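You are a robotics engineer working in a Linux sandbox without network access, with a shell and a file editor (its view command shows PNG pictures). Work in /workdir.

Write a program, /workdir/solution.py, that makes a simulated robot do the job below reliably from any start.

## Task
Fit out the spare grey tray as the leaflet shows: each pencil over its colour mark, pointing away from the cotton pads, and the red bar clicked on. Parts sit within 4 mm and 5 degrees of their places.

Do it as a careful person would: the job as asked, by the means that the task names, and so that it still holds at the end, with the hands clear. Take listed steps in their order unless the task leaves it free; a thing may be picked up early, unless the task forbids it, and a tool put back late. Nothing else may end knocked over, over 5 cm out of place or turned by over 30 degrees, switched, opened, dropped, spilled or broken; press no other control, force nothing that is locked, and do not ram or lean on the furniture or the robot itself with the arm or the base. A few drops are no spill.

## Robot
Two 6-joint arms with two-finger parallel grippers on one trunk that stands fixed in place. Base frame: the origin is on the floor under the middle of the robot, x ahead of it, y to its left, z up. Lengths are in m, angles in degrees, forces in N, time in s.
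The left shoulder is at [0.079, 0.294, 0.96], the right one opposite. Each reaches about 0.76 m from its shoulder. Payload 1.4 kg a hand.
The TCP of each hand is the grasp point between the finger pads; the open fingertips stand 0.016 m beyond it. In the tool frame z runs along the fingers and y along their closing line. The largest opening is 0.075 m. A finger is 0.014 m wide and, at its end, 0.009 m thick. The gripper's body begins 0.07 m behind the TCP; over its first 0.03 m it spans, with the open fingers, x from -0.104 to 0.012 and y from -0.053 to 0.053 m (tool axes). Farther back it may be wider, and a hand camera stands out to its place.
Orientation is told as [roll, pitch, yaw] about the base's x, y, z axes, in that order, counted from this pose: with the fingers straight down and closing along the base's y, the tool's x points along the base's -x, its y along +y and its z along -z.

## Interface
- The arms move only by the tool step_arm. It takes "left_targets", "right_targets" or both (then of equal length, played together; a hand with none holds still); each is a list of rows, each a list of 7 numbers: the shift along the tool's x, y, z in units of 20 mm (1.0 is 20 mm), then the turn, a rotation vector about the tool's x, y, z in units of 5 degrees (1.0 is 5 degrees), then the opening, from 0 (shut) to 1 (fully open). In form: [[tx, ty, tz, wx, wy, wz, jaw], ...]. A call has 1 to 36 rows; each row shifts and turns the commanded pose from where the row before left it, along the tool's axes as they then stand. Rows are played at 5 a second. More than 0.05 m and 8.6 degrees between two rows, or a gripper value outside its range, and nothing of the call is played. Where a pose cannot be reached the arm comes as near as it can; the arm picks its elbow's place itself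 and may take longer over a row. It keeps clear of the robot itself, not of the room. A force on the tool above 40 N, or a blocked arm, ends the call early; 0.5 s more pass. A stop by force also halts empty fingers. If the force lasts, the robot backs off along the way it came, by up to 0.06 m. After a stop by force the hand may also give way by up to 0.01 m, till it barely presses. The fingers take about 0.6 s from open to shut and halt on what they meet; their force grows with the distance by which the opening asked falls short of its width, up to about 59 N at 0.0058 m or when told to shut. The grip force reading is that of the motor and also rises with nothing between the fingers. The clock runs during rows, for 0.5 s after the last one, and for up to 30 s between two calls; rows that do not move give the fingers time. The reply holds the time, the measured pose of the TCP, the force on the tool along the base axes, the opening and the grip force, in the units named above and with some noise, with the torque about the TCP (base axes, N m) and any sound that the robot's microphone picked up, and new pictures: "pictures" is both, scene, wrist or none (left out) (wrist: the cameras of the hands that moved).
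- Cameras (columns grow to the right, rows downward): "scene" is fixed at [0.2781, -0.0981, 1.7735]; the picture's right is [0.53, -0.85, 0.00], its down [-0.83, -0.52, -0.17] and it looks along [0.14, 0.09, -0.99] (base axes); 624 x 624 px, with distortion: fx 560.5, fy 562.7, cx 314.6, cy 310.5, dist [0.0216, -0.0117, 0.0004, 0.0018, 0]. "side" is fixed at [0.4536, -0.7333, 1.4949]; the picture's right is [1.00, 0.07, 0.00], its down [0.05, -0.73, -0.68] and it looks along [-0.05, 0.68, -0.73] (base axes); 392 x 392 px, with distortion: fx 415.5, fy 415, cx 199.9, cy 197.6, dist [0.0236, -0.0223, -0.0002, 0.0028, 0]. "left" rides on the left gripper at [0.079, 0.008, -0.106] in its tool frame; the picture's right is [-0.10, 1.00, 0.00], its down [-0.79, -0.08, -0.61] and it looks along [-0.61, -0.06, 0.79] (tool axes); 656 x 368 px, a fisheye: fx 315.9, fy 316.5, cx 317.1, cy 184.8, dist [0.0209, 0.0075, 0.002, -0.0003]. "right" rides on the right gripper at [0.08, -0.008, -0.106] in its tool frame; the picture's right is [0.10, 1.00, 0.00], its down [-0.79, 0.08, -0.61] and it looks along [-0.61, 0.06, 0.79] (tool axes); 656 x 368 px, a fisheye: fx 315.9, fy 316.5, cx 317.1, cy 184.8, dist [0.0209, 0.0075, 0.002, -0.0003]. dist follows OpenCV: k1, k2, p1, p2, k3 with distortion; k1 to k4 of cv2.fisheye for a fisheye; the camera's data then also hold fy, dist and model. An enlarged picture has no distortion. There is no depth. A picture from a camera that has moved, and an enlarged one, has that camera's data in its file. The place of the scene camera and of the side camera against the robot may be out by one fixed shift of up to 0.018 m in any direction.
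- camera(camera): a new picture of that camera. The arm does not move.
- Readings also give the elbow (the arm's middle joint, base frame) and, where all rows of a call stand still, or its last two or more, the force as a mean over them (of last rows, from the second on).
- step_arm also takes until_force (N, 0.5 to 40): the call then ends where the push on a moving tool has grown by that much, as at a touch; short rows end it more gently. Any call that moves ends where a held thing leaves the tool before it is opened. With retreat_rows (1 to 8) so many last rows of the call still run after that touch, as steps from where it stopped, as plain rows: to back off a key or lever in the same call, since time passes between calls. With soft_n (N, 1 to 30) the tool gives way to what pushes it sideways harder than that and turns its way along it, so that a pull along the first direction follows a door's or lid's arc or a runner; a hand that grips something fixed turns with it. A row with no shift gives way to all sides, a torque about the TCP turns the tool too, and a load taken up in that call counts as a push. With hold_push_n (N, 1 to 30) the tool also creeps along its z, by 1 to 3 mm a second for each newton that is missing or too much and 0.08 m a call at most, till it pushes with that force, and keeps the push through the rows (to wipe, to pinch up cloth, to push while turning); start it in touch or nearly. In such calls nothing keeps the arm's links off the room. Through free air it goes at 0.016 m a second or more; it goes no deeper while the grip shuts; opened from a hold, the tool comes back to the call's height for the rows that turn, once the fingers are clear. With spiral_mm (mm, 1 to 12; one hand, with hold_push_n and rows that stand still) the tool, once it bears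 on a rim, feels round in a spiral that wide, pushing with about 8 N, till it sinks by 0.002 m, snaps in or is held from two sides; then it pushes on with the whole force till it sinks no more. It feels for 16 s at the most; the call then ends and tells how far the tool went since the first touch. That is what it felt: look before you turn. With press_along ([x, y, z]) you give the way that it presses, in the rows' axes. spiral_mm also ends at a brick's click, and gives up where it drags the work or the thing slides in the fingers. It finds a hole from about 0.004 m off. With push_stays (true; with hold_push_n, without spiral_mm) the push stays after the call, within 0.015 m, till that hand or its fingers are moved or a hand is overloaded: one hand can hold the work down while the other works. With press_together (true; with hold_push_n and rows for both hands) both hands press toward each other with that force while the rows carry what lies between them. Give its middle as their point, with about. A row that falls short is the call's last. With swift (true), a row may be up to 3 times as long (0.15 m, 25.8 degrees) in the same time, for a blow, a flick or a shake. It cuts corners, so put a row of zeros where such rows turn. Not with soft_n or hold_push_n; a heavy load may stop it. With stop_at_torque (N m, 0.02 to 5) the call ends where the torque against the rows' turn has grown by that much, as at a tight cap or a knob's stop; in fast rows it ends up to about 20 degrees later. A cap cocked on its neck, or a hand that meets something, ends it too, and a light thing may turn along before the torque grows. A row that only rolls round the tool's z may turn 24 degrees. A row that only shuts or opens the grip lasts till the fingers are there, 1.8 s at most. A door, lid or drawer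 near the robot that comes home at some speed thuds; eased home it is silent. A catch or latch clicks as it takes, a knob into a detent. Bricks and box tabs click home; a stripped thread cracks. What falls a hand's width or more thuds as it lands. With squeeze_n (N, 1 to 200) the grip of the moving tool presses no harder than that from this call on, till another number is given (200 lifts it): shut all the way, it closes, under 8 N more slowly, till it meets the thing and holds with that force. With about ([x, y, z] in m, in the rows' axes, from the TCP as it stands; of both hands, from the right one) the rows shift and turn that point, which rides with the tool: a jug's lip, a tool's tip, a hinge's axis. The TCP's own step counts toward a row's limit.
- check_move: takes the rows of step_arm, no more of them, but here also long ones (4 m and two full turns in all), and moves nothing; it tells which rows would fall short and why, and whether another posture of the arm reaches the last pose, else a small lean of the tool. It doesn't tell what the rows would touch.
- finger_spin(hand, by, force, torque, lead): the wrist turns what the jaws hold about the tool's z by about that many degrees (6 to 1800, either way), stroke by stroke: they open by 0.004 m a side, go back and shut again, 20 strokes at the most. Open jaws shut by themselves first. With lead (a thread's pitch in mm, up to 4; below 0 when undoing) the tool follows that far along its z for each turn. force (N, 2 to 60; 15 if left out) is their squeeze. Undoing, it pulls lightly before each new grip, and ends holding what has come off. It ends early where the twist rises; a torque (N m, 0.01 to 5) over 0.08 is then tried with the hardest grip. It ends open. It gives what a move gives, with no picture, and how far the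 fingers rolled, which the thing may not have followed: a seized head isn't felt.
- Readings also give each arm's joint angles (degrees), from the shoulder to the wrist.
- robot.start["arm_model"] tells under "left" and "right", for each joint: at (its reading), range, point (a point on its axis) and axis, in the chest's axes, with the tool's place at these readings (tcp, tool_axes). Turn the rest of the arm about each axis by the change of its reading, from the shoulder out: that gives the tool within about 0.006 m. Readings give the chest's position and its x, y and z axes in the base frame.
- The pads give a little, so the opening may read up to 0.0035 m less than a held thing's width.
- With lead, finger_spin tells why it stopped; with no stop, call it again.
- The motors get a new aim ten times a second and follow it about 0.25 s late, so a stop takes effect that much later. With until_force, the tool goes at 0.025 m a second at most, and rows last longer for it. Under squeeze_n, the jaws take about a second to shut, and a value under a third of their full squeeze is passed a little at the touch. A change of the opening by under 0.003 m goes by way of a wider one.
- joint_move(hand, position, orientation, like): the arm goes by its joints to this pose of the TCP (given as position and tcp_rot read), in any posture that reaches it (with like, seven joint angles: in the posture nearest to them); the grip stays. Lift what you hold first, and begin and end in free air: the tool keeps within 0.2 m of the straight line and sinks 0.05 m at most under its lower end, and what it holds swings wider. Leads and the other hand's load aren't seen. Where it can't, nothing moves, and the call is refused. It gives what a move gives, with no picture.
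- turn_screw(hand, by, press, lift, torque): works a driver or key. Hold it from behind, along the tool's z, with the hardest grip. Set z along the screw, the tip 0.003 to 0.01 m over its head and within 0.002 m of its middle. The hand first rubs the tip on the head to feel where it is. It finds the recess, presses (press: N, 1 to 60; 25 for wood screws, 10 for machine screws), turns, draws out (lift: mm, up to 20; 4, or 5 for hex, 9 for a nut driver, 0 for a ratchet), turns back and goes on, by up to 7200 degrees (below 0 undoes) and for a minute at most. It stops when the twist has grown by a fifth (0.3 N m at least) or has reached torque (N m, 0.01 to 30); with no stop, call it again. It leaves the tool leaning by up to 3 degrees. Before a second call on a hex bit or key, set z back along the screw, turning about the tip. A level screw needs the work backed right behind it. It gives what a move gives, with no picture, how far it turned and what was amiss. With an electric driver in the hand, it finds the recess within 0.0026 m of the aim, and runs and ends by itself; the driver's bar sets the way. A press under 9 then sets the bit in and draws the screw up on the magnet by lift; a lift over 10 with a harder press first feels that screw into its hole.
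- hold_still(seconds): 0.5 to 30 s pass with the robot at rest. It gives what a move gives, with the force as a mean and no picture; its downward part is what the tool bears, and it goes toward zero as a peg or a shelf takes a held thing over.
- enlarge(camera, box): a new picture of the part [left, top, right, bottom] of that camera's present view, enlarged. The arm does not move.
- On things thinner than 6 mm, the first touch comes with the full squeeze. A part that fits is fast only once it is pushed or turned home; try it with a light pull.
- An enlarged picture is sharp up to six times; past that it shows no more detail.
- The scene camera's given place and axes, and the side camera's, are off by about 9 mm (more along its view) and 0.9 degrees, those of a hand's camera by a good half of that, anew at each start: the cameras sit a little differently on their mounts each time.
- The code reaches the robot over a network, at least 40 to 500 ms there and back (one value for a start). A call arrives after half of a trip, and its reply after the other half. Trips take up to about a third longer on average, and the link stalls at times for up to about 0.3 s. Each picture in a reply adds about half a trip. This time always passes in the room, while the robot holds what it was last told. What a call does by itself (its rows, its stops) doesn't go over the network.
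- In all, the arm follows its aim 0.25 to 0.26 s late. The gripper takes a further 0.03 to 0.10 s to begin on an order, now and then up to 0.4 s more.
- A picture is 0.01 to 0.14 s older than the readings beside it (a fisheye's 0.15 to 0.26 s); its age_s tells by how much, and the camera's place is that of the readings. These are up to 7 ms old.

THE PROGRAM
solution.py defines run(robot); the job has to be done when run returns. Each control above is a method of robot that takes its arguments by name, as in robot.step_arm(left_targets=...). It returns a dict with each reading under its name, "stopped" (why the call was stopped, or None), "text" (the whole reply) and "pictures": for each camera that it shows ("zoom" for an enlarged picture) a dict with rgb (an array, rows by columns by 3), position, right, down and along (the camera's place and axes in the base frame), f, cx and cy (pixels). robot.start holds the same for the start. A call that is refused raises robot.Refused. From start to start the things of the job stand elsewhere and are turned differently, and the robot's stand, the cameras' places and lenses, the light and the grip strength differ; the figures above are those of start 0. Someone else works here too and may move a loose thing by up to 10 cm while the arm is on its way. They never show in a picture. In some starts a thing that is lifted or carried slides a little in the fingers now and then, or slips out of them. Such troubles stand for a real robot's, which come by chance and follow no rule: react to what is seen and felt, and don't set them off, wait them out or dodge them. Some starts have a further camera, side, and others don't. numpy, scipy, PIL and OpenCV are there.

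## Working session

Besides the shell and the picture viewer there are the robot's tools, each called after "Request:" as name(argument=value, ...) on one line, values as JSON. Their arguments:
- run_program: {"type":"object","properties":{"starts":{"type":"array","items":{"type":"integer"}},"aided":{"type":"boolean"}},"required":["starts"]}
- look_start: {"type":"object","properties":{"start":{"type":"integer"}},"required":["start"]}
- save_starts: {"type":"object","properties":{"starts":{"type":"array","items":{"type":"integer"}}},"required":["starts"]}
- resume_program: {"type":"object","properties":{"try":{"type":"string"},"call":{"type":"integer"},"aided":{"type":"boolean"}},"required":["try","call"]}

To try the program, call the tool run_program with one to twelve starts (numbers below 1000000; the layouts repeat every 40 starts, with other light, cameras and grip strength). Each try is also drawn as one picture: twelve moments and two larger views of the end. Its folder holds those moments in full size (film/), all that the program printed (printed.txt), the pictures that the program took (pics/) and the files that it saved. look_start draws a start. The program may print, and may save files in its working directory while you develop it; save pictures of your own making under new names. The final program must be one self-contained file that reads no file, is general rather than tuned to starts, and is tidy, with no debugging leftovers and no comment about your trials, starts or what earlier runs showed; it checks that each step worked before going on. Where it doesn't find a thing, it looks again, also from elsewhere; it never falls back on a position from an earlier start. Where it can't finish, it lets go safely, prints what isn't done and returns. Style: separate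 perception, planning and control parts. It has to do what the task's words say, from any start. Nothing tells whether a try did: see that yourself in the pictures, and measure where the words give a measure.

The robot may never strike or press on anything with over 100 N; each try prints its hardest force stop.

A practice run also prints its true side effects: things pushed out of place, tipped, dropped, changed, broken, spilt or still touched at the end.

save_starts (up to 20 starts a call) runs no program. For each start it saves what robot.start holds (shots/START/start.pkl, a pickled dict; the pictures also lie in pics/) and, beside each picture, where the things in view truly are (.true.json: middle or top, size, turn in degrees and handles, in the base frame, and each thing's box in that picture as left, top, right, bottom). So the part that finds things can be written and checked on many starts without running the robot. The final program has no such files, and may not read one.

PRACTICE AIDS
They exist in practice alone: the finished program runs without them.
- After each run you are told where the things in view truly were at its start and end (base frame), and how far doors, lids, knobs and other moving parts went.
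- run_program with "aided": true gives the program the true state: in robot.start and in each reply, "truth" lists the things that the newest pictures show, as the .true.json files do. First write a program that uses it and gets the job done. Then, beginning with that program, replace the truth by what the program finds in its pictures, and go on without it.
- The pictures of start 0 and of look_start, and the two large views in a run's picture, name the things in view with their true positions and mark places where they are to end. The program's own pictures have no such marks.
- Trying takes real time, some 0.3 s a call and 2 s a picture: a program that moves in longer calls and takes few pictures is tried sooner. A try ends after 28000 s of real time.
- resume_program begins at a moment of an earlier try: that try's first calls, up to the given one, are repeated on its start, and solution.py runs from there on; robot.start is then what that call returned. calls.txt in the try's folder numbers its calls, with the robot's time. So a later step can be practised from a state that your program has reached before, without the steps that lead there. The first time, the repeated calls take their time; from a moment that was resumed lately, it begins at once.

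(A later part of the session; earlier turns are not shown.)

```bash
cd /workdir; cat src/50_arm.py src/60_job.py
```

```text
# ======================================================================
# Control: the arms
# ======================================================================


class Setback(Exception):
    """A step has not worked and has to be begun anew."""


class OutOfReach(Setback):
    """An arm has come as near to a pose as it can."""


class Arm:
    """Moves a hand through true poses in the board's frame, leading each joint by its friction.

    `part` is what the hand holds, `grasp` how it holds it, and `idle` tells that the fingers stand
    wide open and clear of things. A move that is cut short is a Setback.
    """

    LEAST_STEP = 0.12

    def __init__(self, robot, hand):
        self.robot, self.hand = robot, hand
        self.kinematics = Kinematics(robot.start, hand)
        self.command = tool_reading(robot.start, hand)
        lens = inverse(self.command) @ View(robot.start["pictures"][hand]).given
        self.model = HandModel(self.kinematics, lens, self.kinematics.solve(self.command))
        self.lag = Lag(self.kinematics)
        self.jaw, self.part, self.grasp, self.heard, self.idle = FULL_OPENING, None, None, "", True
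        self._note(robot.start)

    @property
    def pose(self):
        return self.model.tool()

    @property
    def part_pose(self):
        return self.pose @ inverse(self.grasp.hold)

    @property
    def load(self):
        """The solids of what the hand holds, in the tool's frame."""
        return placed(self.part.solids, inverse(self.grasp.hold)) if self.part else []

    def points(self):
        """Points on the hand and its load, in the tool's frame."""
        load = [carry(inverse(self.grasp.hold), self.part.points)] if self.part else []
        return np.vstack([*hand_points(math.ceil(max(self.opening, self.jaw))), *load])

    def _note(self, reply, path=()):
        self.reply = reply
        self.opening = reply[self.hand + "_opening"] * 1000
        self.heard += str(reply.get("heard", ""))
        self.model.pass_through([*path, self.kinematics.solve(tool_reading(reply, self.hand))])

    def anchor(self):
        """Makes the commanded pose the one that the arm stands at, a little off the robot's body if need be."""
        for _ in range(4):
            self.command = tool_reading(self.reply, self.hand)
            angles = Rotation.from_matrix((self.command @ DOWN)[:3, :3]).as_euler("xyz", degrees=True)
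            try:
                self._note(self.robot.joint_move(hand=self.hand, position=(self.command[:3, 3] / 1000).tolist(),
                                                 orientation=angles.tolist()))
                if not self.reply["stopped"]:
                    return
            except self.robot.Refused:
                rows = [self._row(shift(6, 0, 3) @ self.command) for _ in range(3)]
                self._note(self.robot.step_arm(**{self.hand + "_targets": rows}))

    def _row(self, command):
        step, self.command = step_of(inverse(self.command) @ command), command
        return np.r_[step[:3] / 20, step[3:] / 5, self.jaw / FULL_OPENING].tolist()

    def _play(self, rows, path=(), **options):
        """Plays rows that lead along a path of joint readings."""
        for first in range(0, len(rows), 36):
            reply = self.robot.step_arm(**{self.hand + "_targets": rows[first:first + 36]}, **options)
            if reply["stopped"] or any("out of reach" in key for key in reply):
                self._note(reply)
                self.anchor()
                raise Setback(reply["stopped"]) if reply["stopped"] else OutOfReach(f"the {self.hand} arm falls short")
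            self._note(reply, path[first:first + 36][:-1])

    def follow(self, path, learn=True):
        """Takes the joint readings along a path, and learns from what is left how far to lead them."""
        joints, way, run, commands = self.model.joints, np.zeros(6), np.zeros(6), [self.command]
        for wanted in path:
            moving = np.abs(wanted - joints) > self.LEAST_STEP
            step = np.where(moving, wanted - joints, 0)
            run = np.where(step * way < 0, 0, run) + np.abs(step)
            joints, way = joints + step, np.where(moving, np.sign(step), way)
            aim = self.kinematics.within_limits(joints + self.lag.expected(joints, way))
            commands += between(commands[-1], self.kinematics.forward(aim), 48, 8.4)
        self._play([self._row(command) for command in commands[1:]], path)
        if learn:
            self.lag.learn(joints, way * (run > 0.5), aim - self.model.joints, np.linalg.norm(run))

    def swing(self, joints):
        """Turns all joints evenly to some readings."""
        count = int(np.abs(joints - self.model.joints).max() / 5) + 1
        self.follow(np.linspace(self.model.joints, joints, count + 1)[1:])

    def move(self, targets, pace=10.0, learn=True):
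        """Goes in straight lines through true poses, `pace` mm a row."""
        poses = [self.pose]
        for target in targets:
            poses += between(poses[-1], target, pace, min(7.0, pace / 3))
        joints, play, path = self.model.joints, self.model.play, []
        for t in poses[1:]:
            link = self.model.joints_for(t)
            play = np.clip(play - (link - joints - play), -self.model.BACKLASH, self.model.BACKLASH)
            joints = link - play
            path.append(joints)
        self.follow(path, learn)

    def creep(self, *targets):
        """A slow move that may touch things. Tells how far (mm) the hand has stayed above its aim."""
        self.move(targets, 3.5, learn=False)
        return (self.pose - targets[-1])[2, 3]

    def settle(self, target, tolerance):
        """Repeats the last bit of a move that has ended too far off along one of the board's axes."""
        for _ in range(3):
            if np.any(np.abs(self.pose - target)[:3, 3] > tolerance):
                self.creep(target)

    def press(self, force):
        """Pushes straight down with a force (N) for a moment."""
        self._play([self._row(self.command)] * 10, hold_push_n=force, press_along=(-self.pose[2, :3]).tolist())
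        self.anchor()

    def _ease(self):
        """Rows after which the joints rest within their friction, pressing on nothing."""
        joints = self.model.joints
        middle = joints + self.lag.expected(joints, np.zeros(6))
        band = 0.5 * np.abs(joints + self.lag.expected(joints, np.ones(6)) - middle)
        eased = np.clip(self.kinematics.solve(self.command), middle - band, middle + band)
        return [self._row(command) for command in between(self.command, self.kinematics.forward(eased), 48, 8.4)]

    def set_jaw(self, opening, **options):
        rows = self._ease()
        self.jaw, self.idle = float(np.clip(opening, 0, FULL_OPENING)), False
        self._play(rows + [self._row(self.command)], **options)

    def open_wide(self, *targets):
        """Opens the hand as far as the chest leaves room for, here and at some poses that it is to go to."""
        opening = next((opening for opening in (FULL_OPENING, 62, 50, 40) if all(
            chest_room(self.model, t, np.vstack(hand_points(int(opening)))) > 15 for t in (self.pose, *targets))), 30)
        if opening != self.jaw:
            self.set_jaw(opening)
        self.idle = True

    def picture(self):
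        """A picture from the hand at rest, with the camera's pose as the readings give it."""
        self._play(self._ease(), pictures="wrist")
        view = View(self.reply["pictures"][self.hand])
        view.pose = self.model.camera()
        return view


class Crew:
    """Both arms: the one at work is routed over all obstacles, the other waits at the side."""

    GATE, PARK = (340, 280, 1000, 0), (60, 560, 1010, 90)

    def __init__(self, robot, world):
        self.world, self.parked = world, set()
        self.arms = {hand: Arm(robot, hand) for hand in ("left", "right")}
        self.models = {hand: arm.model for hand, arm in self.arms.items()}

    @staticmethod
    def _joints(arm, station):
        x, y, z, yaw = station
        side = 1 if arm.hand == "left" else -1
        return arm.kinematics.solve(shift(x, side * y, z) @ turn(Z_AXIS, side * yaw) @ DOWN)

    def at_work(self):
        return [arm for arm in self.arms.values() if arm not in self.parked]

    def nearest(self):
        """The arm that is at work, or else the one whose shoulder is nearer to the tray."""
        return min(self.at_work() or self.arms.values(), key=lambda arm: np.linalg.norm(arm.model.stand[:2, 3]))

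    def beside(self, arm):
        """The solids of the other hand and its load, if it is at work too."""
        return [solid for other in self.at_work() if other is not arm
                for solid in placed(sum(hand_solids(other.opening), []) + other.load, other.pose)]

    def swing_aside(self, arm):
        """Parks an arm that stands high over the table."""
        arm.swing(self._joints(arm, self.PARK))
        self.parked.add(arm)

    def park(self, arm):
        if arm not in self.parked:
            self.travel(arm, arm.model.tool_at(self._joints(arm, self.GATE)))
            self.swing_aside(arm)

    def call_up(self, hand=None):
        """Gives the work area to one arm, or clears it."""
        for arm in self.at_work():
            if arm.hand != hand:
                self.park(arm)
        return self.arms.get(hand)

    def travel(self, arm, target):
        if arm in self.parked:
            self.parked.remove(arm)
            arm.swing(self._joints(arm, self.GATE))
        if arm.idle:
            arm.open_wide(target)
        way = route(arm.model, target, arm.points(), self.world.obstacles() + self.beside(arm))
        arm.follow([arm.model.joints_for(t) for t in way])
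        if arm.idle:
            arm.open_wide()
# ======================================================================
# Control: the job
# ======================================================================


class GiveUp(Exception):
    """The job cannot be finished."""


class Scout:
    """Moves the cameras to where they show what has to be known."""

    SWEEP = ((170, -220, 0), (200, 0, 0), (170, 220, 0), (0, 220, 0), (0, 0, 0), (0, -240, 0))

    def __init__(self, lookout, crew, world):
        self.lookout, self.crew, self.world = lookout, crew, world

    def look(self, arm, without=None):
        """A look from where a hand is. If that is at odds with the board, it finds its bearings from higher up."""
        view = self.lookout.look(arm, self.crew.beside(arm), without)
        if not view.at_odds:
            return view
        if len(self.crew.at_work()) == 1:
            arm.model.loosen()
            for swing in (40, -40, 0):
                self.aim(arm, (40, 0, 0), [swing], 190)
                if self.lookout.look(arm, [], without).fixed:
                    break
        raise Setback("the board does not show where it should")

    def aim(self, arm, spot, swings, distance, slant=10):
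        """Points a hand at a spot, turned by one of `swings` from the arm's line of reach, as far as it can."""
        reach = heading(np.asarray(spot) - carry(arm.model.base, arm.kinematics.points[0]))
        target = vantage(arm.model, spot, [reach + swing for swing in swings], distance, slant)
        if target is not None:
            with contextlib.suppress(OutOfReach):
                self.crew.travel(arm, target)

    def look_from(self, arm, spot, swings, distance, without=None, slant=10):
        self.aim(arm, spot, swings, distance, slant)
        return self.look(arm, without)

    def first_survey(self):
        for arm in self.crew.at_work():
            arm.anchor()
            self.crew.swing_aside(arm)
        surveys = (self.lookout.survey(camera) for camera in self.lookout.cameras)
        survey = next((survey for survey in surveys if survey), None)
        if survey is None:
            raise Setback("the board does not show")
        self.lookout.locate(survey, self.world.parts)
        for model in self.crew.models.values():
            model.begin(self.lookout.board)

    def calibrate(self, hand):
        """Finds the camera's seat on a hand, and the arm's errors, from a few looks at the tray."""
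        arm = self.crew.call_up(hand)
        model, views = arm.model, []
        for y, swing, distance in ((60, 45, 160), (-60, -50, 110), (0, 0, 130), (60, 50, 100), (0, 0, 80)):
            views.append(self.look_from(arm, (10, y, 0), [swing], distance))
            if model.mount is model.lens:
                mount = fit_mount(views, model.lens, arm.opening)
                model.mount = model.mount if mount is None else mount
        mount = fit_mount(views, model.lens, arm.opening)
        if mount is None or sum(view.fixed for view in views) < 2:
            raise Setback("its pictures do not match the board and the fingers")
        model.mount = mount

    def study(self, part):
        """Looks from two sides at a part that may lie anyhow. Tells whether it is found."""
        arm, spot = self.crew.call_up(self.side_of(part.pose[:3, 3])), part.pose[:3, 3]
        views = [self.look_from(arm, spot, [swing], 110, part, slant=20) for swing in (-45, 45)]
        found = any(self.lookout.track(view, part) for view in reversed(views))
        if found:
            self.lookout.pin_down(views, part)
        return found

    def side_of(self, spot):
        return "left" if carry(self.lookout.board, spot)[1] > 0 else "right"

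    def search(self, part):
        """Looks for a part with the fixed cameras, and then with the hands' cameras all over the board."""
        self.crew.call_up()
        for camera in self.lookout.cameras:
            survey = self.lookout.survey(camera)
            if survey:
                self.lookout.locate(survey, [part])
            if part.pose is not None and self.study(part):
                return
            self.crew.call_up()
        for spot in self.SWEEP:
            part.pose = None
            view = self.look_from(self.crew.call_up(self.side_of(spot)), spot, [0], 150)
            if self.lookout.track(view, part) and self.study(part):
                return
        part.pose = None
        raise Setback("it is nowhere to be seen")

    def inspect(self, part, view=None):
        """Takes note of how a part sits in its place. Unless a view leaves no doubt, it looks from the side."""
        arm, block = self.crew.nearest(), part.kind == "block"
        along = heading(part.goal[:3, 0]) - heading(part.goal[:3, 3] - arm.model.stand[:3, 3])
        sightings = [s for s in [view and self.lookout.in_place(view, part)] if s and s.likely]
        settled = sightings and not block and sightings[0].clear and part.sits(sightings[0].pose, 0.6)
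        wanted = 2 if block else len(sightings) + (not settled)
        for swing, distance in ((90, 90), (40, 110), (150, 100)):
            if len(sightings) < wanted:
                view = self.look_from(arm, part.goal[:3, 3], [along - swing, along + swing], distance, part,
                                      slant=25 if block else 10)
                sightings += [s for s in [self.lookout.in_place(view, part, *sightings[-1:])] if s.likely]
        part.seen_at(sightings[-1].pose if sightings else None)

    def review(self):
        """Looks over all that has been laid loose into the tray, and more closely where it seems to have moved."""
        for kind, y in (("pencil", PENCIL_Y), ("block", DIVIDER_Y + 45)):
            view = self.look_from(self.crew.nearest(), (0, y, RIM_Z), [0], 110)
            for part in self.world.parts:
                if part.fitted and part.kind == kind:
                    sighting = self.lookout.in_place(view, part)
                    if not (sighting.likely and part.sits(sighting.pose)):
                        self.inspect(part)


class Fitter:
    """Picks parts up and brings them to their places."""

    def __init__(self, scout):
        self.scout, self.lookout, self.crew, self.world = scout, scout.lookout, scout.crew, scout.world

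    def planner(self, part):
        return Planner(self.world, self.crew.models, part)

    def fit(self, part):
        """Brings a part to its place. One that is nearly there, and cannot be taken again, is left."""
        for _ in range(3):
            if part.pose is None:
                self.scout.search(part)
            if part.sits(part.pose, 3):
                self.scout.inspect(part)
            if part.fitted:
                return
            if part.sits(part.pose, 3) and (len(part.tried) > 3 or self.planner(part).plan() is None):
                part.left = True
                return
            self.deliver(self.pick_up(part))
            if part.fitted:
                return
        raise Setback("it has only been moved about")

    def pick_up(self, part):
        """Takes a part where it lies, and tells which arm holds it."""
        pick, studied = self.planner(part).plan(), False
        for _ in range(5):
            if pick is None:
                part.pose = None
                raise Setback("no hand can take it where it lies")
            arm = self.crew.call_up(pick.grasp.hand)
            part.tried.append(pick.grasp)
            self.crew.travel(arm, outlook(arm.model, pick.tool))
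            part.tried.pop()
            if not self.lookout.track(self.scout.look(arm, part), part) and not studied:
                studied = self.scout.study(part)
                if not studied:
                    part.pose = None
                    raise Setback("it is not where it was")
            pick = self.planner(part).plan(pick.grasp)
            if pick and pick.grasp.hand == arm.hand and max(gap(arm.pose, outlook(arm.model, pick.tool))) < 18:
                part.tried.append(pick.grasp)
                part.pose, part.seated = None, False
                arm.set_jaw(pick.opening)
                arm.move([backed_off(pick.tool, 16)])
                self.grip(arm, part, pick.grasp, pick.tool)
                arm.creep(shift(z=8) @ arm.pose)
                arm.move([off_chest(arm.model, shift(z=HOVER - 8) @ arm.pose, arm.points(), 20)])
                return arm
        raise Setback("it does not keep still")

    def grip(self, arm, part, grasp, tool):
        """Moves open fingers round a part, down onto the ground if it is that low, and shuts them on it."""
        arm.creep(tool)
        arm.settle(tool, 1.5)
        if gap(arm.pose, tool)[0] > 4:
            raise Setback("the fingers have met something")
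        grounds = [solid for solid in self.world.solids(part) if solid.material in GROUNDS]
        if clearance(grounds, carry(tool, hand_points(math.ceil(grasp.width))[0])).min() < 2:
            arm.creep(shift(z=-4) @ tool)
        arm.set_jaw(0, squeeze_n=12 if part.material == "pads" else 25)
        if not max(grasp.width - 6, 0.8) < arm.opening < grasp.width + (7 if part.kind == "bar" else 4):
            raise Setback("the fingers have not shut on it")
        offset = step_of(inverse(tool) @ arm.pose)
        arm.part, arm.grasp = part, grasp._replace(hold=grasp.hold @ nudge(offset * [1, 0, 1, 0, 1, 0]),
                                                   width=max(grasp.width, arm.opening))

    def check_hold(self, arm):
        """Takes note of how the hand's camera now shows the part in the hand."""
        view = self.scout.look(arm)
        hold = self.lookout.in_hand(view, arm) if arm.opening > 0.8 else None
        if hold is None:
            raise Setback("it does not show in the hand")
        arm.grasp = arm.grasp._replace(hold=hold)

    def deliver(self, arm):
        """Brings a held part to its place, or to a free spot from which it can be taken better."""
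        part = arm.part
        way = self.planner(part).onward(arm.grasp)
        for _ in range(5):
            if way is None:
                raise Setback("it cannot be brought to its place as it is held")
            if isinstance(way, Handover):
                arm = self.hand_over(arm, way)
            else:
                self.crew.travel(arm, shift(z=HOVER) @ way.place @ arm.grasp.hold)
                self.check_hold(arm)
            way = self.planner(part).onward(arm.grasp, way)
            if isinstance(way, Put) and max(gap(arm.part_pose, shift(z=HOVER) @ way.place)) < 14:
                break
        else:
            raise Setback("it does not keep still in the hand")
        settings = {"wall": self.slot_in, "pencil": self.lay, "block": self.nest, "bar": self.click_on}
        (settings[part.kind] if way.final else self.lower)(arm, way.place)
        self.let_go(arm, way)
        if way.final and part.kind == "bar":
            part.seen_at(part.goal)
        elif way.final:
            self.scout.inspect(part, None if part.kind == "wall" else self.scout.look(arm, part))
            if not part.fitted:
                raise Setback("it does not sit in its place")

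    def hand_over(self, giver, meeting):
        """Passes a part to the other hand, and tells which arm that is."""
        part, grasp = giver.part, meeting.grasp
        taker = self.crew.arms[grasp.hand]
        self.crew.travel(giver, meeting.place @ giver.grasp.hold)
        self.check_hold(giver)
        taker.set_jaw(grasp.width + 24)
        where = giver.part_pose
        self.crew.travel(taker, where @ grasp.hold @ shift(z=-75))
        for back in (65, 35):
            taker.move([where @ grasp.hold @ shift(z=-back)])
            where = self.lookout.offered(self.scout.look(taker), giver, where)
            if where is None:
                raise Setback("the other hand does not see it")
        taker.move([where @ grasp.hold @ shift(z=-16)])
        self.grip(taker, part, grasp, where @ grasp.hold)
        giver.set_jaw(giver.grasp.width + 12)
        giver.part = None
        giver.move([giver.pose @ shift(z=-55)], 6)
        giver.open_wide()
        self.crew.park(giver)
        return taker

    @staticmethod
    def lower(arm, place):
        tool = place @ arm.grasp.hold
        arm.move([shift(z=12) @ tool])
        arm.settle(shift(z=12) @ tool, 1.8)
        if arm.creep(tool) < 5:
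            arm.settle(tool, 1.5)

    def lay(self, arm, place):
        """Brings a pencil over its notches, and corrects its place along them by a last look."""
        self.lower(arm, place)
        self.check_hold(arm)
        arm.settle(place @ arm.grasp.hold, (1.8, 0.9, 2.0))

    def nest(self, arm, place):
        """Lowers a block between the ribs of its pocket, a little aside each time that it catches on one."""
        axes = np.abs(arm.part.goal[:3, :3])
        for aside in (0, 0, 1.5, -1.5):
            aim = place @ shift(y=aside)
            arm.move([shift(z=10) @ aim @ arm.grasp.hold], 6)
            self.check_hold(arm)
            arm.settle(shift(z=10) @ aim @ arm.grasp.hold, axes @ (1.5, 0.9, 2.0))
            if arm.creep(shift(z=-1.5) @ aim @ arm.grasp.hold) < 3.6:
                arm.settle(shift(z=0.5) @ aim @ arm.grasp.hold, axes @ (1.3, 4.0, 3.5))
                return
        raise Setback("it does not go down into its pocket")

    def slot_in(self, arm, place):
        """Dips one end of a wall into the tray, slides that end home, and lets the other follow."""
        part = arm.part
        depth, insets = (21.0, (1.8, 4.0, 0.0, 2.5)) if part.material == "divider" else (24.5, (6.0, 8.0, 4.0))

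        def at(inset, height, tilt):
            return dipped(part, place, arm.grasp.hold, inset, height, tilt)

        for inset in insets:
            arm.move([at(inset, RIM_Z + 6, DIP)], 8)
            self.check_hold(arm)
            arm.settle(at(inset, RIM_Z + 6, DIP), 1.3)
            if (arm.creep(at(inset, depth, DIP)) < 4.5
                    and arm.creep(at(-3, depth, DIP), at(-3, depth - 1, 0), at(-1, 15, 0)) < 4.5
                    and arm.creep(at(0, FLOOR_Z - 1.5, 0)) < 5.5):
                return
            self.lift(arm, RIM_Z + 8)
        raise Setback("it does not go down its slots")

    def click_on(self, arm, place):
        """Sets the bar's legs over the rim and presses it down, a little aside each time that it does not snap."""
        arm.heard = ""
        for x, y in ((0, 0), (0, 0), (2.5, 0), (-2.5, 0), (0, 1.5), (0, -1.5)):
            self.lower(arm, shift(x, y, 2) @ place)
            arm.press(20)
            if "snap" in arm.heard or "click" in arm.heard:
                return
            self.lift(arm, RIM_Z + 12)
            self.check_hold(arm)
        raise Setback("it does not click on")

    @staticmethod
    def lift(arm, height):
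        """Raises a hand until it and its load are above a height."""
        rise = height - carry(arm.pose, arm.points())[:, 2].min()
        if rise > 0:
            arm.move([shift(z=rise) @ arm.pose], 5, learn=False)

    def let_go(self, arm, put):
        part, where = arm.part, arm.part_pose
        arm.set_jaw(put.opening)
        part.pose, arm.part = part.upright(where if put.final else self.world.resting(part, levelled(where))), None
        arm.creep(backed_off(arm.pose, 12))
        arm.move([off_chest(arm.model, shift(z=HOVER) @ arm.pose, arm.points(), 20)])
        arm.open_wide()

    def free_hands(self):
        """After a setback: lays down what a hand still holds, and leaves the hands open and clear."""
        for arm in sorted(self.crew.at_work(), key=lambda arm: arm.part is not None):
            if arm.part and arm.opening < max(arm.grasp.width - 6, 0.8):
                arm.part = None
            if arm.part:
                self.crew.call_up(arm.hand)
                self.lift(arm, RIM_Z + 35)
                put = self.planner(arm.part).aside(arm.grasp)
                self.crew.travel(arm, shift(z=RIM_Z + 35) @ put.place @ arm.grasp.hold)
                self.lower(arm, put.place)
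                self.let_go(arm, put)
            elif not arm.idle:
                arm.set_jaw(max(arm.jaw, arm.opening + 5))
                arm.creep(backed_off(arm.pose, 12))
                self.lift(arm, RIM_Z + 15)
                arm.open_wide()


class Job:
    """The leaflet's steps in their order, each checked and begun anew where it has not worked."""

    def __init__(self, robot):
        self.troubles = (Setback, robot.Refused)
        self.world = World()
        self.crew = Crew(robot, self.world)
        self.scout = Scout(Lookout(robot, self.world), self.crew, self.world)
        self.fitter = Fitter(self.scout)

    def persist(self, name, step, attempts):
        for attempt in range(attempts):
            try:
                if attempt:
                    self.fitter.free_hands()
                return step()
            except self.troubles as trouble:
                print(f"{name}: {trouble}")
        raise GiveUp(name)

    def do(self):
        self.persist("first survey", self.scout.first_survey, 3)
        for hand in self.crew.arms:
            self.persist(f"{hand} camera", functools.partial(self.scout.calibrate, hand), 3)
        self.persist("red bar", self.close, 6)
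        self.persist("review", self.scout.review, 3)

    def close(self):
        """Clicks the bar on, once all else is seen to be in its place."""
        *contents, bar = self.world.parts
        if bar.tried and bar.pose is None:
            self.scout.search(bar)
        self.complete(contents)
        self.fitter.fit(bar)

    def complete(self, parts):
        """Fits those of some parts that are not in their places, until a review finds them all there."""
        for _ in range(3):
            for part in parts:
                if not (part.fitted or part.left):
                    self.persist(part.name, functools.partial(self.fitter.fit, part), 6)
            self.persist("review", self.scout.review, 3)
            if all(part.fitted or part.left for part in parts):
                return
        raise GiveUp("parts do not stay in their places")

    def withdraw(self):
        self.fitter.free_hands()
        self.crew.call_up()


def run(robot):
    job = Job(robot)
    try:
        job.do()
    except GiveUp as step:
        print(f"Given up at: {step}")
    try:
        job.persist("withdrawing", job.withdraw, 3)
    except GiveUp:
        print("Not done: the hands are not clear")
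    missing = [part.name for part in job.world.parts if not part.fitted]
    print("Not done: " + ", ".join(missing) if missing else "The tray is fitted out.")
```

```bash
cd /workdir; sed -n 85,150p src/45_plan.py; cat src/34_lookout.py
```

```text
def outlook(model, tool):
    """The pose from which a hand has its last look at what it is to grip at a pose."""
    drawn_back = backed_off(tool, 22) @ shift(z=-24)
    return drawn_back if effort(model, drawn_back, 50, 0.0) < LAST_RESORT else backed_off(tool, HOVER)


def dipped(part, place, hold, inset, height, tilt):
    """The tool's pose that tilts a wall over its place, with the nearer end's corner lowest.

    That corner is `inset` from where it is to end, and at `height`.
    """
    end = 1.0 if carry(hold, (0, 0, FINGERTIP))[0] > 0 else -1.0
    corner = (end * part.half[0], 0, -part.half[2])
    return place @ shift(-end * inset, 0, height - FLOOR_Z) @ pivot(corner, Y_AXIS, end * tilt) @ hold


def route(model, target, points, obstacles):
    """True poses that take a hand, whose shape with its load is `points`, clear of things to a pose."""
    def raised(t, height):
        return off_chest(model, shift(z=max(0.0, height - carry(t, points)[:, 2].min())) @ t, points, min(height, 30))

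    start, ways = model.tool(), []
    for height in (-100, 45, 80, 120, 170, 230):
        top, end = raised(start, height), raised(target, height)
        first, last = model.joints_for(top), model.joints_for(end)
        count = int(max(np.abs(last - first).max() / 6.5, gap(top, end)[0] / 32, gap(top, end)[1] / 7)) + 1
        crossing = [raised(model.tool_at(q), height) for q in np.linspace(first, last, count + 1)[1:]]
        rising, sinking = between(start, top, 25, 7), between(end, target, 25, 7)
        room = min(clearance(obstacles, carry(t, points)).min() for t in [top] + crossing)
        slack, chest, _ = np.min([margins(model, t, points) for t in rising + crossing + sinking], 0)
        ways.append((min(room - 9 - min(count, 6), chest - 20, slack * 5), rising + crossing + sinking))
        if ways[-1][0] > 0:
            break
    return max(ways, key=lambda way: way[0])[1]


class Planner:
    """Ways to bring one part to its place: straight, by way of a free spot, or from hand to hand."""

    LEANS = (-30, -20, -10, 0, 10, 20, 28, 36, 46)
    ROLLS, SKEWS = (0, 7, 13, 21, 30, 38, 46), (15, -15, 30, -30, 45, -45)
    STOPOVER, HANDOVER = 5.0, 8.0

    def __init__(self, world, models, part):
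        self.world, self.models, self.part = world, models, part
        self.obstacles = world.obstacles(part)

    def grasps(self, face):
        """Grasps by either hand that come down the z of `face` and close along its y."""
        part, points = self.part, carry(inverse(face), self.part.points)
        half = points[:, 0].max()
        for offset in (13.25 if part.kind == "pencil" else PITCH) * np.arange(-4, 5):
            if abs(offset) > half - 10:
                continue
            slab = points[np.abs(points[:, 0] - offset) < 6.9]
            top = slab[:, 2].max()
            across = slab[slab[:, 2] > top - part.bite, 1]
            for end, lean in itertools.product((0, 180), self.LEANS):
                corner = np.clip(lean / 5, -4.3, 4.3) * (-1 if end else 1) * (part.kind != "pencil")
                tip = (offset + corner, (across.min() + across.max()) / 2,
                       top - part.bite + 4 * abs(math.sin(math.radians(lean))))
                hold = face @ pointing(tip, end, lean, FINGERTIP)
                x, _, z = carry(inverse(hold) @ face, (half if end else -half, 0, 0))
                unseen = min(max(10 - heading((z + 106, 79 - x)), 0) / 4, 1.7) ** 2
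class Lookout:
    """Takes pictures, and keeps the world and the hands' models true to what they show."""

    TILES = ((40, -280), (40, 0), (40, 280), (250, -260), (250, 0), (250, 260))
    USUAL_BOARD = shift(330, 0, BOARD_HEIGHT)

    def __init__(self, robot, world):
        self.robot, self.world = robot, world
        self.cameras = [name for name in ("scene", "side") if name in robot.start["pictures"]]
        self.board = None

    def survey(self, camera):
        """The work area as a fixed camera shows it; None if the board cannot be made out."""
        whole = View(self.robot.camera(camera=camera)["pictures"][camera])
        known = self.board is not None
        whole.pose = inverse(self.board if known else self.USUAL_BOARD) @ whole.given
        solids, spread = self.world.board + self.world.tray, np.diag([20, 20, 20, 1.2, 1.2, 1.2]) ** 2
        blinds = placed(chest_solids(), whole.pose @ inverse(whole.given))
        guesses = match_board(whole, solids, range(-6, 7, 3) if known else range(-30, 31, 3), 100 if known else 400, blinds)
        fix = max((CameraFix([whole], solids, guess, spread, reach=10) for guess in guesses), key=lambda f: f.count)
        if fix.share < 0.35:
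            return None
        whole.pose = fix.pose
        tiles = [self._zoom(camera, whole, spot) for spot in self.TILES]
        whole.pose = CameraFix(tiles, solids, fix.pose, spread / 9, reach=8).pose
        board = whole.given @ inverse(whole.pose)
        self.board = self.board if known else board
        return Survey(tiles + [whole], self.world, placed(chest_solids(), inverse(board)))

    def _zoom(self, camera, whole, spot):
        half = whole.size[0] * 0.185
        middle = np.clip(whole.project(np.array([*spot, 0.0])), half, whole.size - half)
        corners = [int(v) for v in np.r_[middle - half, middle + half]]
        return View(self.robot.enlarge(camera=camera, box=corners)["pictures"]["zoom"])

    def locate(self, survey, parts):
        """Looks for parts in a survey. Each takes the pose found; those not found lose theirs."""
        for part in parts:
            part.pose = None
        for part in reversed(parts):
            sighting = survey.in_store(part)
            part.seated = sighting is not None
            sighting = sighting or survey.find(part)
            part.pose = sighting and part.upright(sighting.pose)

    def look(self, arm, others, without):
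        """A picture from a hand's camera, which also corrects that hand's model.

        `others` are further solids that may hide things; `without` is a part not to rely on.
        """
        view, model, world = arm.picture(), arm.model, self.world
        marks = world.board + world.tray + world.shapes(lambda part: part.seated and part is not without)
        loose = world.shapes(lambda part: not part.seated or part is without)
        guess, doubt = view.pose, model.doubt()
        riders = placed(hand_mask(arm.opening) + arm.load, inverse(model.mount)) + placed(loose + others, inverse(guess))
        reach = 5 + 3 * math.sqrt(4 * np.trace(doubt[:3, :3]) + 30 * np.trace(doubt[3:, 3:]))
        fix = CameraFix([view], marks, guess, doubt, riders, min(reach, 30))
        if fix.share < 0.72 and (reach > 30 or fix.missed > 60):
            view.pose = guess
            guesses = match_board(view, marks, range(-12, 13, 3), 110, placed(riders, guess))[:2]
            guesses += [shift(x, y) @ guess for x, y in ((0, 30), (0, -30), (20, 0), (-20, 0))]
            fixes = [CameraFix([view], marks, other, model.doubt(loose=True), riders, 25) for other in guesses]
            better = [f for f in fixes if f.share > max(fix.share + 0.12, 0.68) and f.count > 120]
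            if better:
                fix = max(better, key=lambda f: f.share)
                model.loosen()
        view.fixed = fix.share > (0.68 if reach > 30 else 0.56) and fix.count > 25
        view.at_odds = not view.fixed and fix.missed > 100
        if view.fixed:
            model.correct(fix.pose, fix.information)
        view.pose, view.hand = model.camera(), placed(hand_mask(arm.opening), model.tool())
        return view

    def track(self, view, part):
        """Finds a part anew in a hand's view, near where it was or else anywhere. Tells whether it is found."""
        world, sighting = self.world, None
        if part.pose is not None:
            guesses = [(part.pose, lying_spread(part.pose, 3, *((0.4, 0.4) if part.seated else (0.9, 1.3)), 2))]
            if not part.seated:
                guesses += [world.lying(part, levelled(part.pose) @ shift(slide)) for slide in (0, -7, 7)]
                guesses += part.homed(part.pose)
            sighting = sight(view, part, guesses, world.solids(part) + view.hand)
        if sighting is None or not sighting.likely:
            sighting = Survey([view], world, view.hand).find(part)
            part.seated = part.seated and sighting is None
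        if sighting is not None:
            part.pose = part.upright(sighting.pose)
        return sighting is not None

    def pin_down(self, views, part):
        """Takes note of how views from two sides show a part that may lie anyhow at about its pose."""
        world, line = self.world, shift(*part.pose[:3, 3]) @ turn(Z_AXIS, heading(part.pose[:3, 0]))
        rolls = part.rolls + ((45, -45) if part.kind in ("wall", "bar") else ())
        guesses = [part.pose] + [guess for guess, _ in part.homed(part.pose)]
        guesses += [world.resting(part, line @ turn(X_AXIS, roll)) for roll in rolls]
        scenes = [(view, world.solids(part) + view.hand) for view in views]
        scenes = [(view, scenery, Evidence(view, scenery, part.solids, part.pose)) for view, scenery in scenes]
        best = 0.0
        for guess in guesses:
            covariance, sightings = np.diag([4, 4, 5, 12 * (part.kind != "pencil"), 5, 4]) ** 2, []
            for view, scenery, evidence in scenes * 2:
                sightings.append(Sighting(view, part, guess, covariance, scenery, evidence, True))
                guess, covariance = sightings[-1].pose, sightings[-1].doubt + covariance / 16
            first, second = sightings[-2:]
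            if first.likely and second.likely and first.merit * second.merit > best:
                best, part.pose = first.merit * second.merit, part.upright(guess)

    def in_hand(self, view, arm):
        """The tool's pose on the part that a hand holds, as its view shows it; None if the part is not there."""
        pads = shift(z=FINGERTIP - 4)
        spread = np.diag([1.5, 0.4, 1.2, 1.0, 1.2, 0.8]) ** 2
        holds = [shift(slide) @ arm.grasp.hold @ pads for slide in (0, -5, 5)]
        guesses = [(arm.pose @ pads @ inverse(hold), adjoint(hold) @ spread @ adjoint(hold).T) for hold in holds]
        sighting = sight(view, arm.part, guesses, self.world.solids() + view.hand, held=True)
        if sighting.likely:
            return inverse(sighting.pose) @ arm.pose
        return None if sighting.ruled_out else arm.grasp.hold

    def offered(self, view, giver, where):
        """The pose of a part that the other hand holds near `where`; None if it is not there."""
        fingers = placed(hand_mask(giver.opening), where @ giver.grasp.hold)
        spread = np.diag([3.0, 3.0, 3.0, 1.5, 1.5, 1.5]) ** 2
        guesses = [(where @ shift(0, y), spread) for y in (0, 6, -6)]
        sighting = sight(view, giver.part, guesses, self.world.solids() + view.hand + fingers, held=True)
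        if sighting.likely:
            return sighting.pose
        return None if sighting.ruled_out else where

    def in_place(self, view, part, earlier=None):
        """The sighting of a part that should sit in its place, but may have caught on something.

        How a block is tilted shows only with an `earlier` sighting from another side.
        """
        spread = (2.0, 6.0) if part.kind == "block" else (0.6, 1.0)
        guesses = [(part.goal, lying_spread(part.goal, 2, *spread, 2))]
        if part.kind == "block" and earlier and earlier.likely:
            guesses = [(earlier.pose, earlier.doubt + lying_spread(earlier.pose, 0.5, 0.5, 1.0, 0.5))]
        if part.kind in ("wall", "block"):
            guesses += [self.world.lying(part, part.goal @ shift(x, y)) for x, y in ((-6, 0), (6, 0), (0, -4), (0, 4))]
        return sight(view, part, guesses, self.world.solids(part) + view.hand)
```

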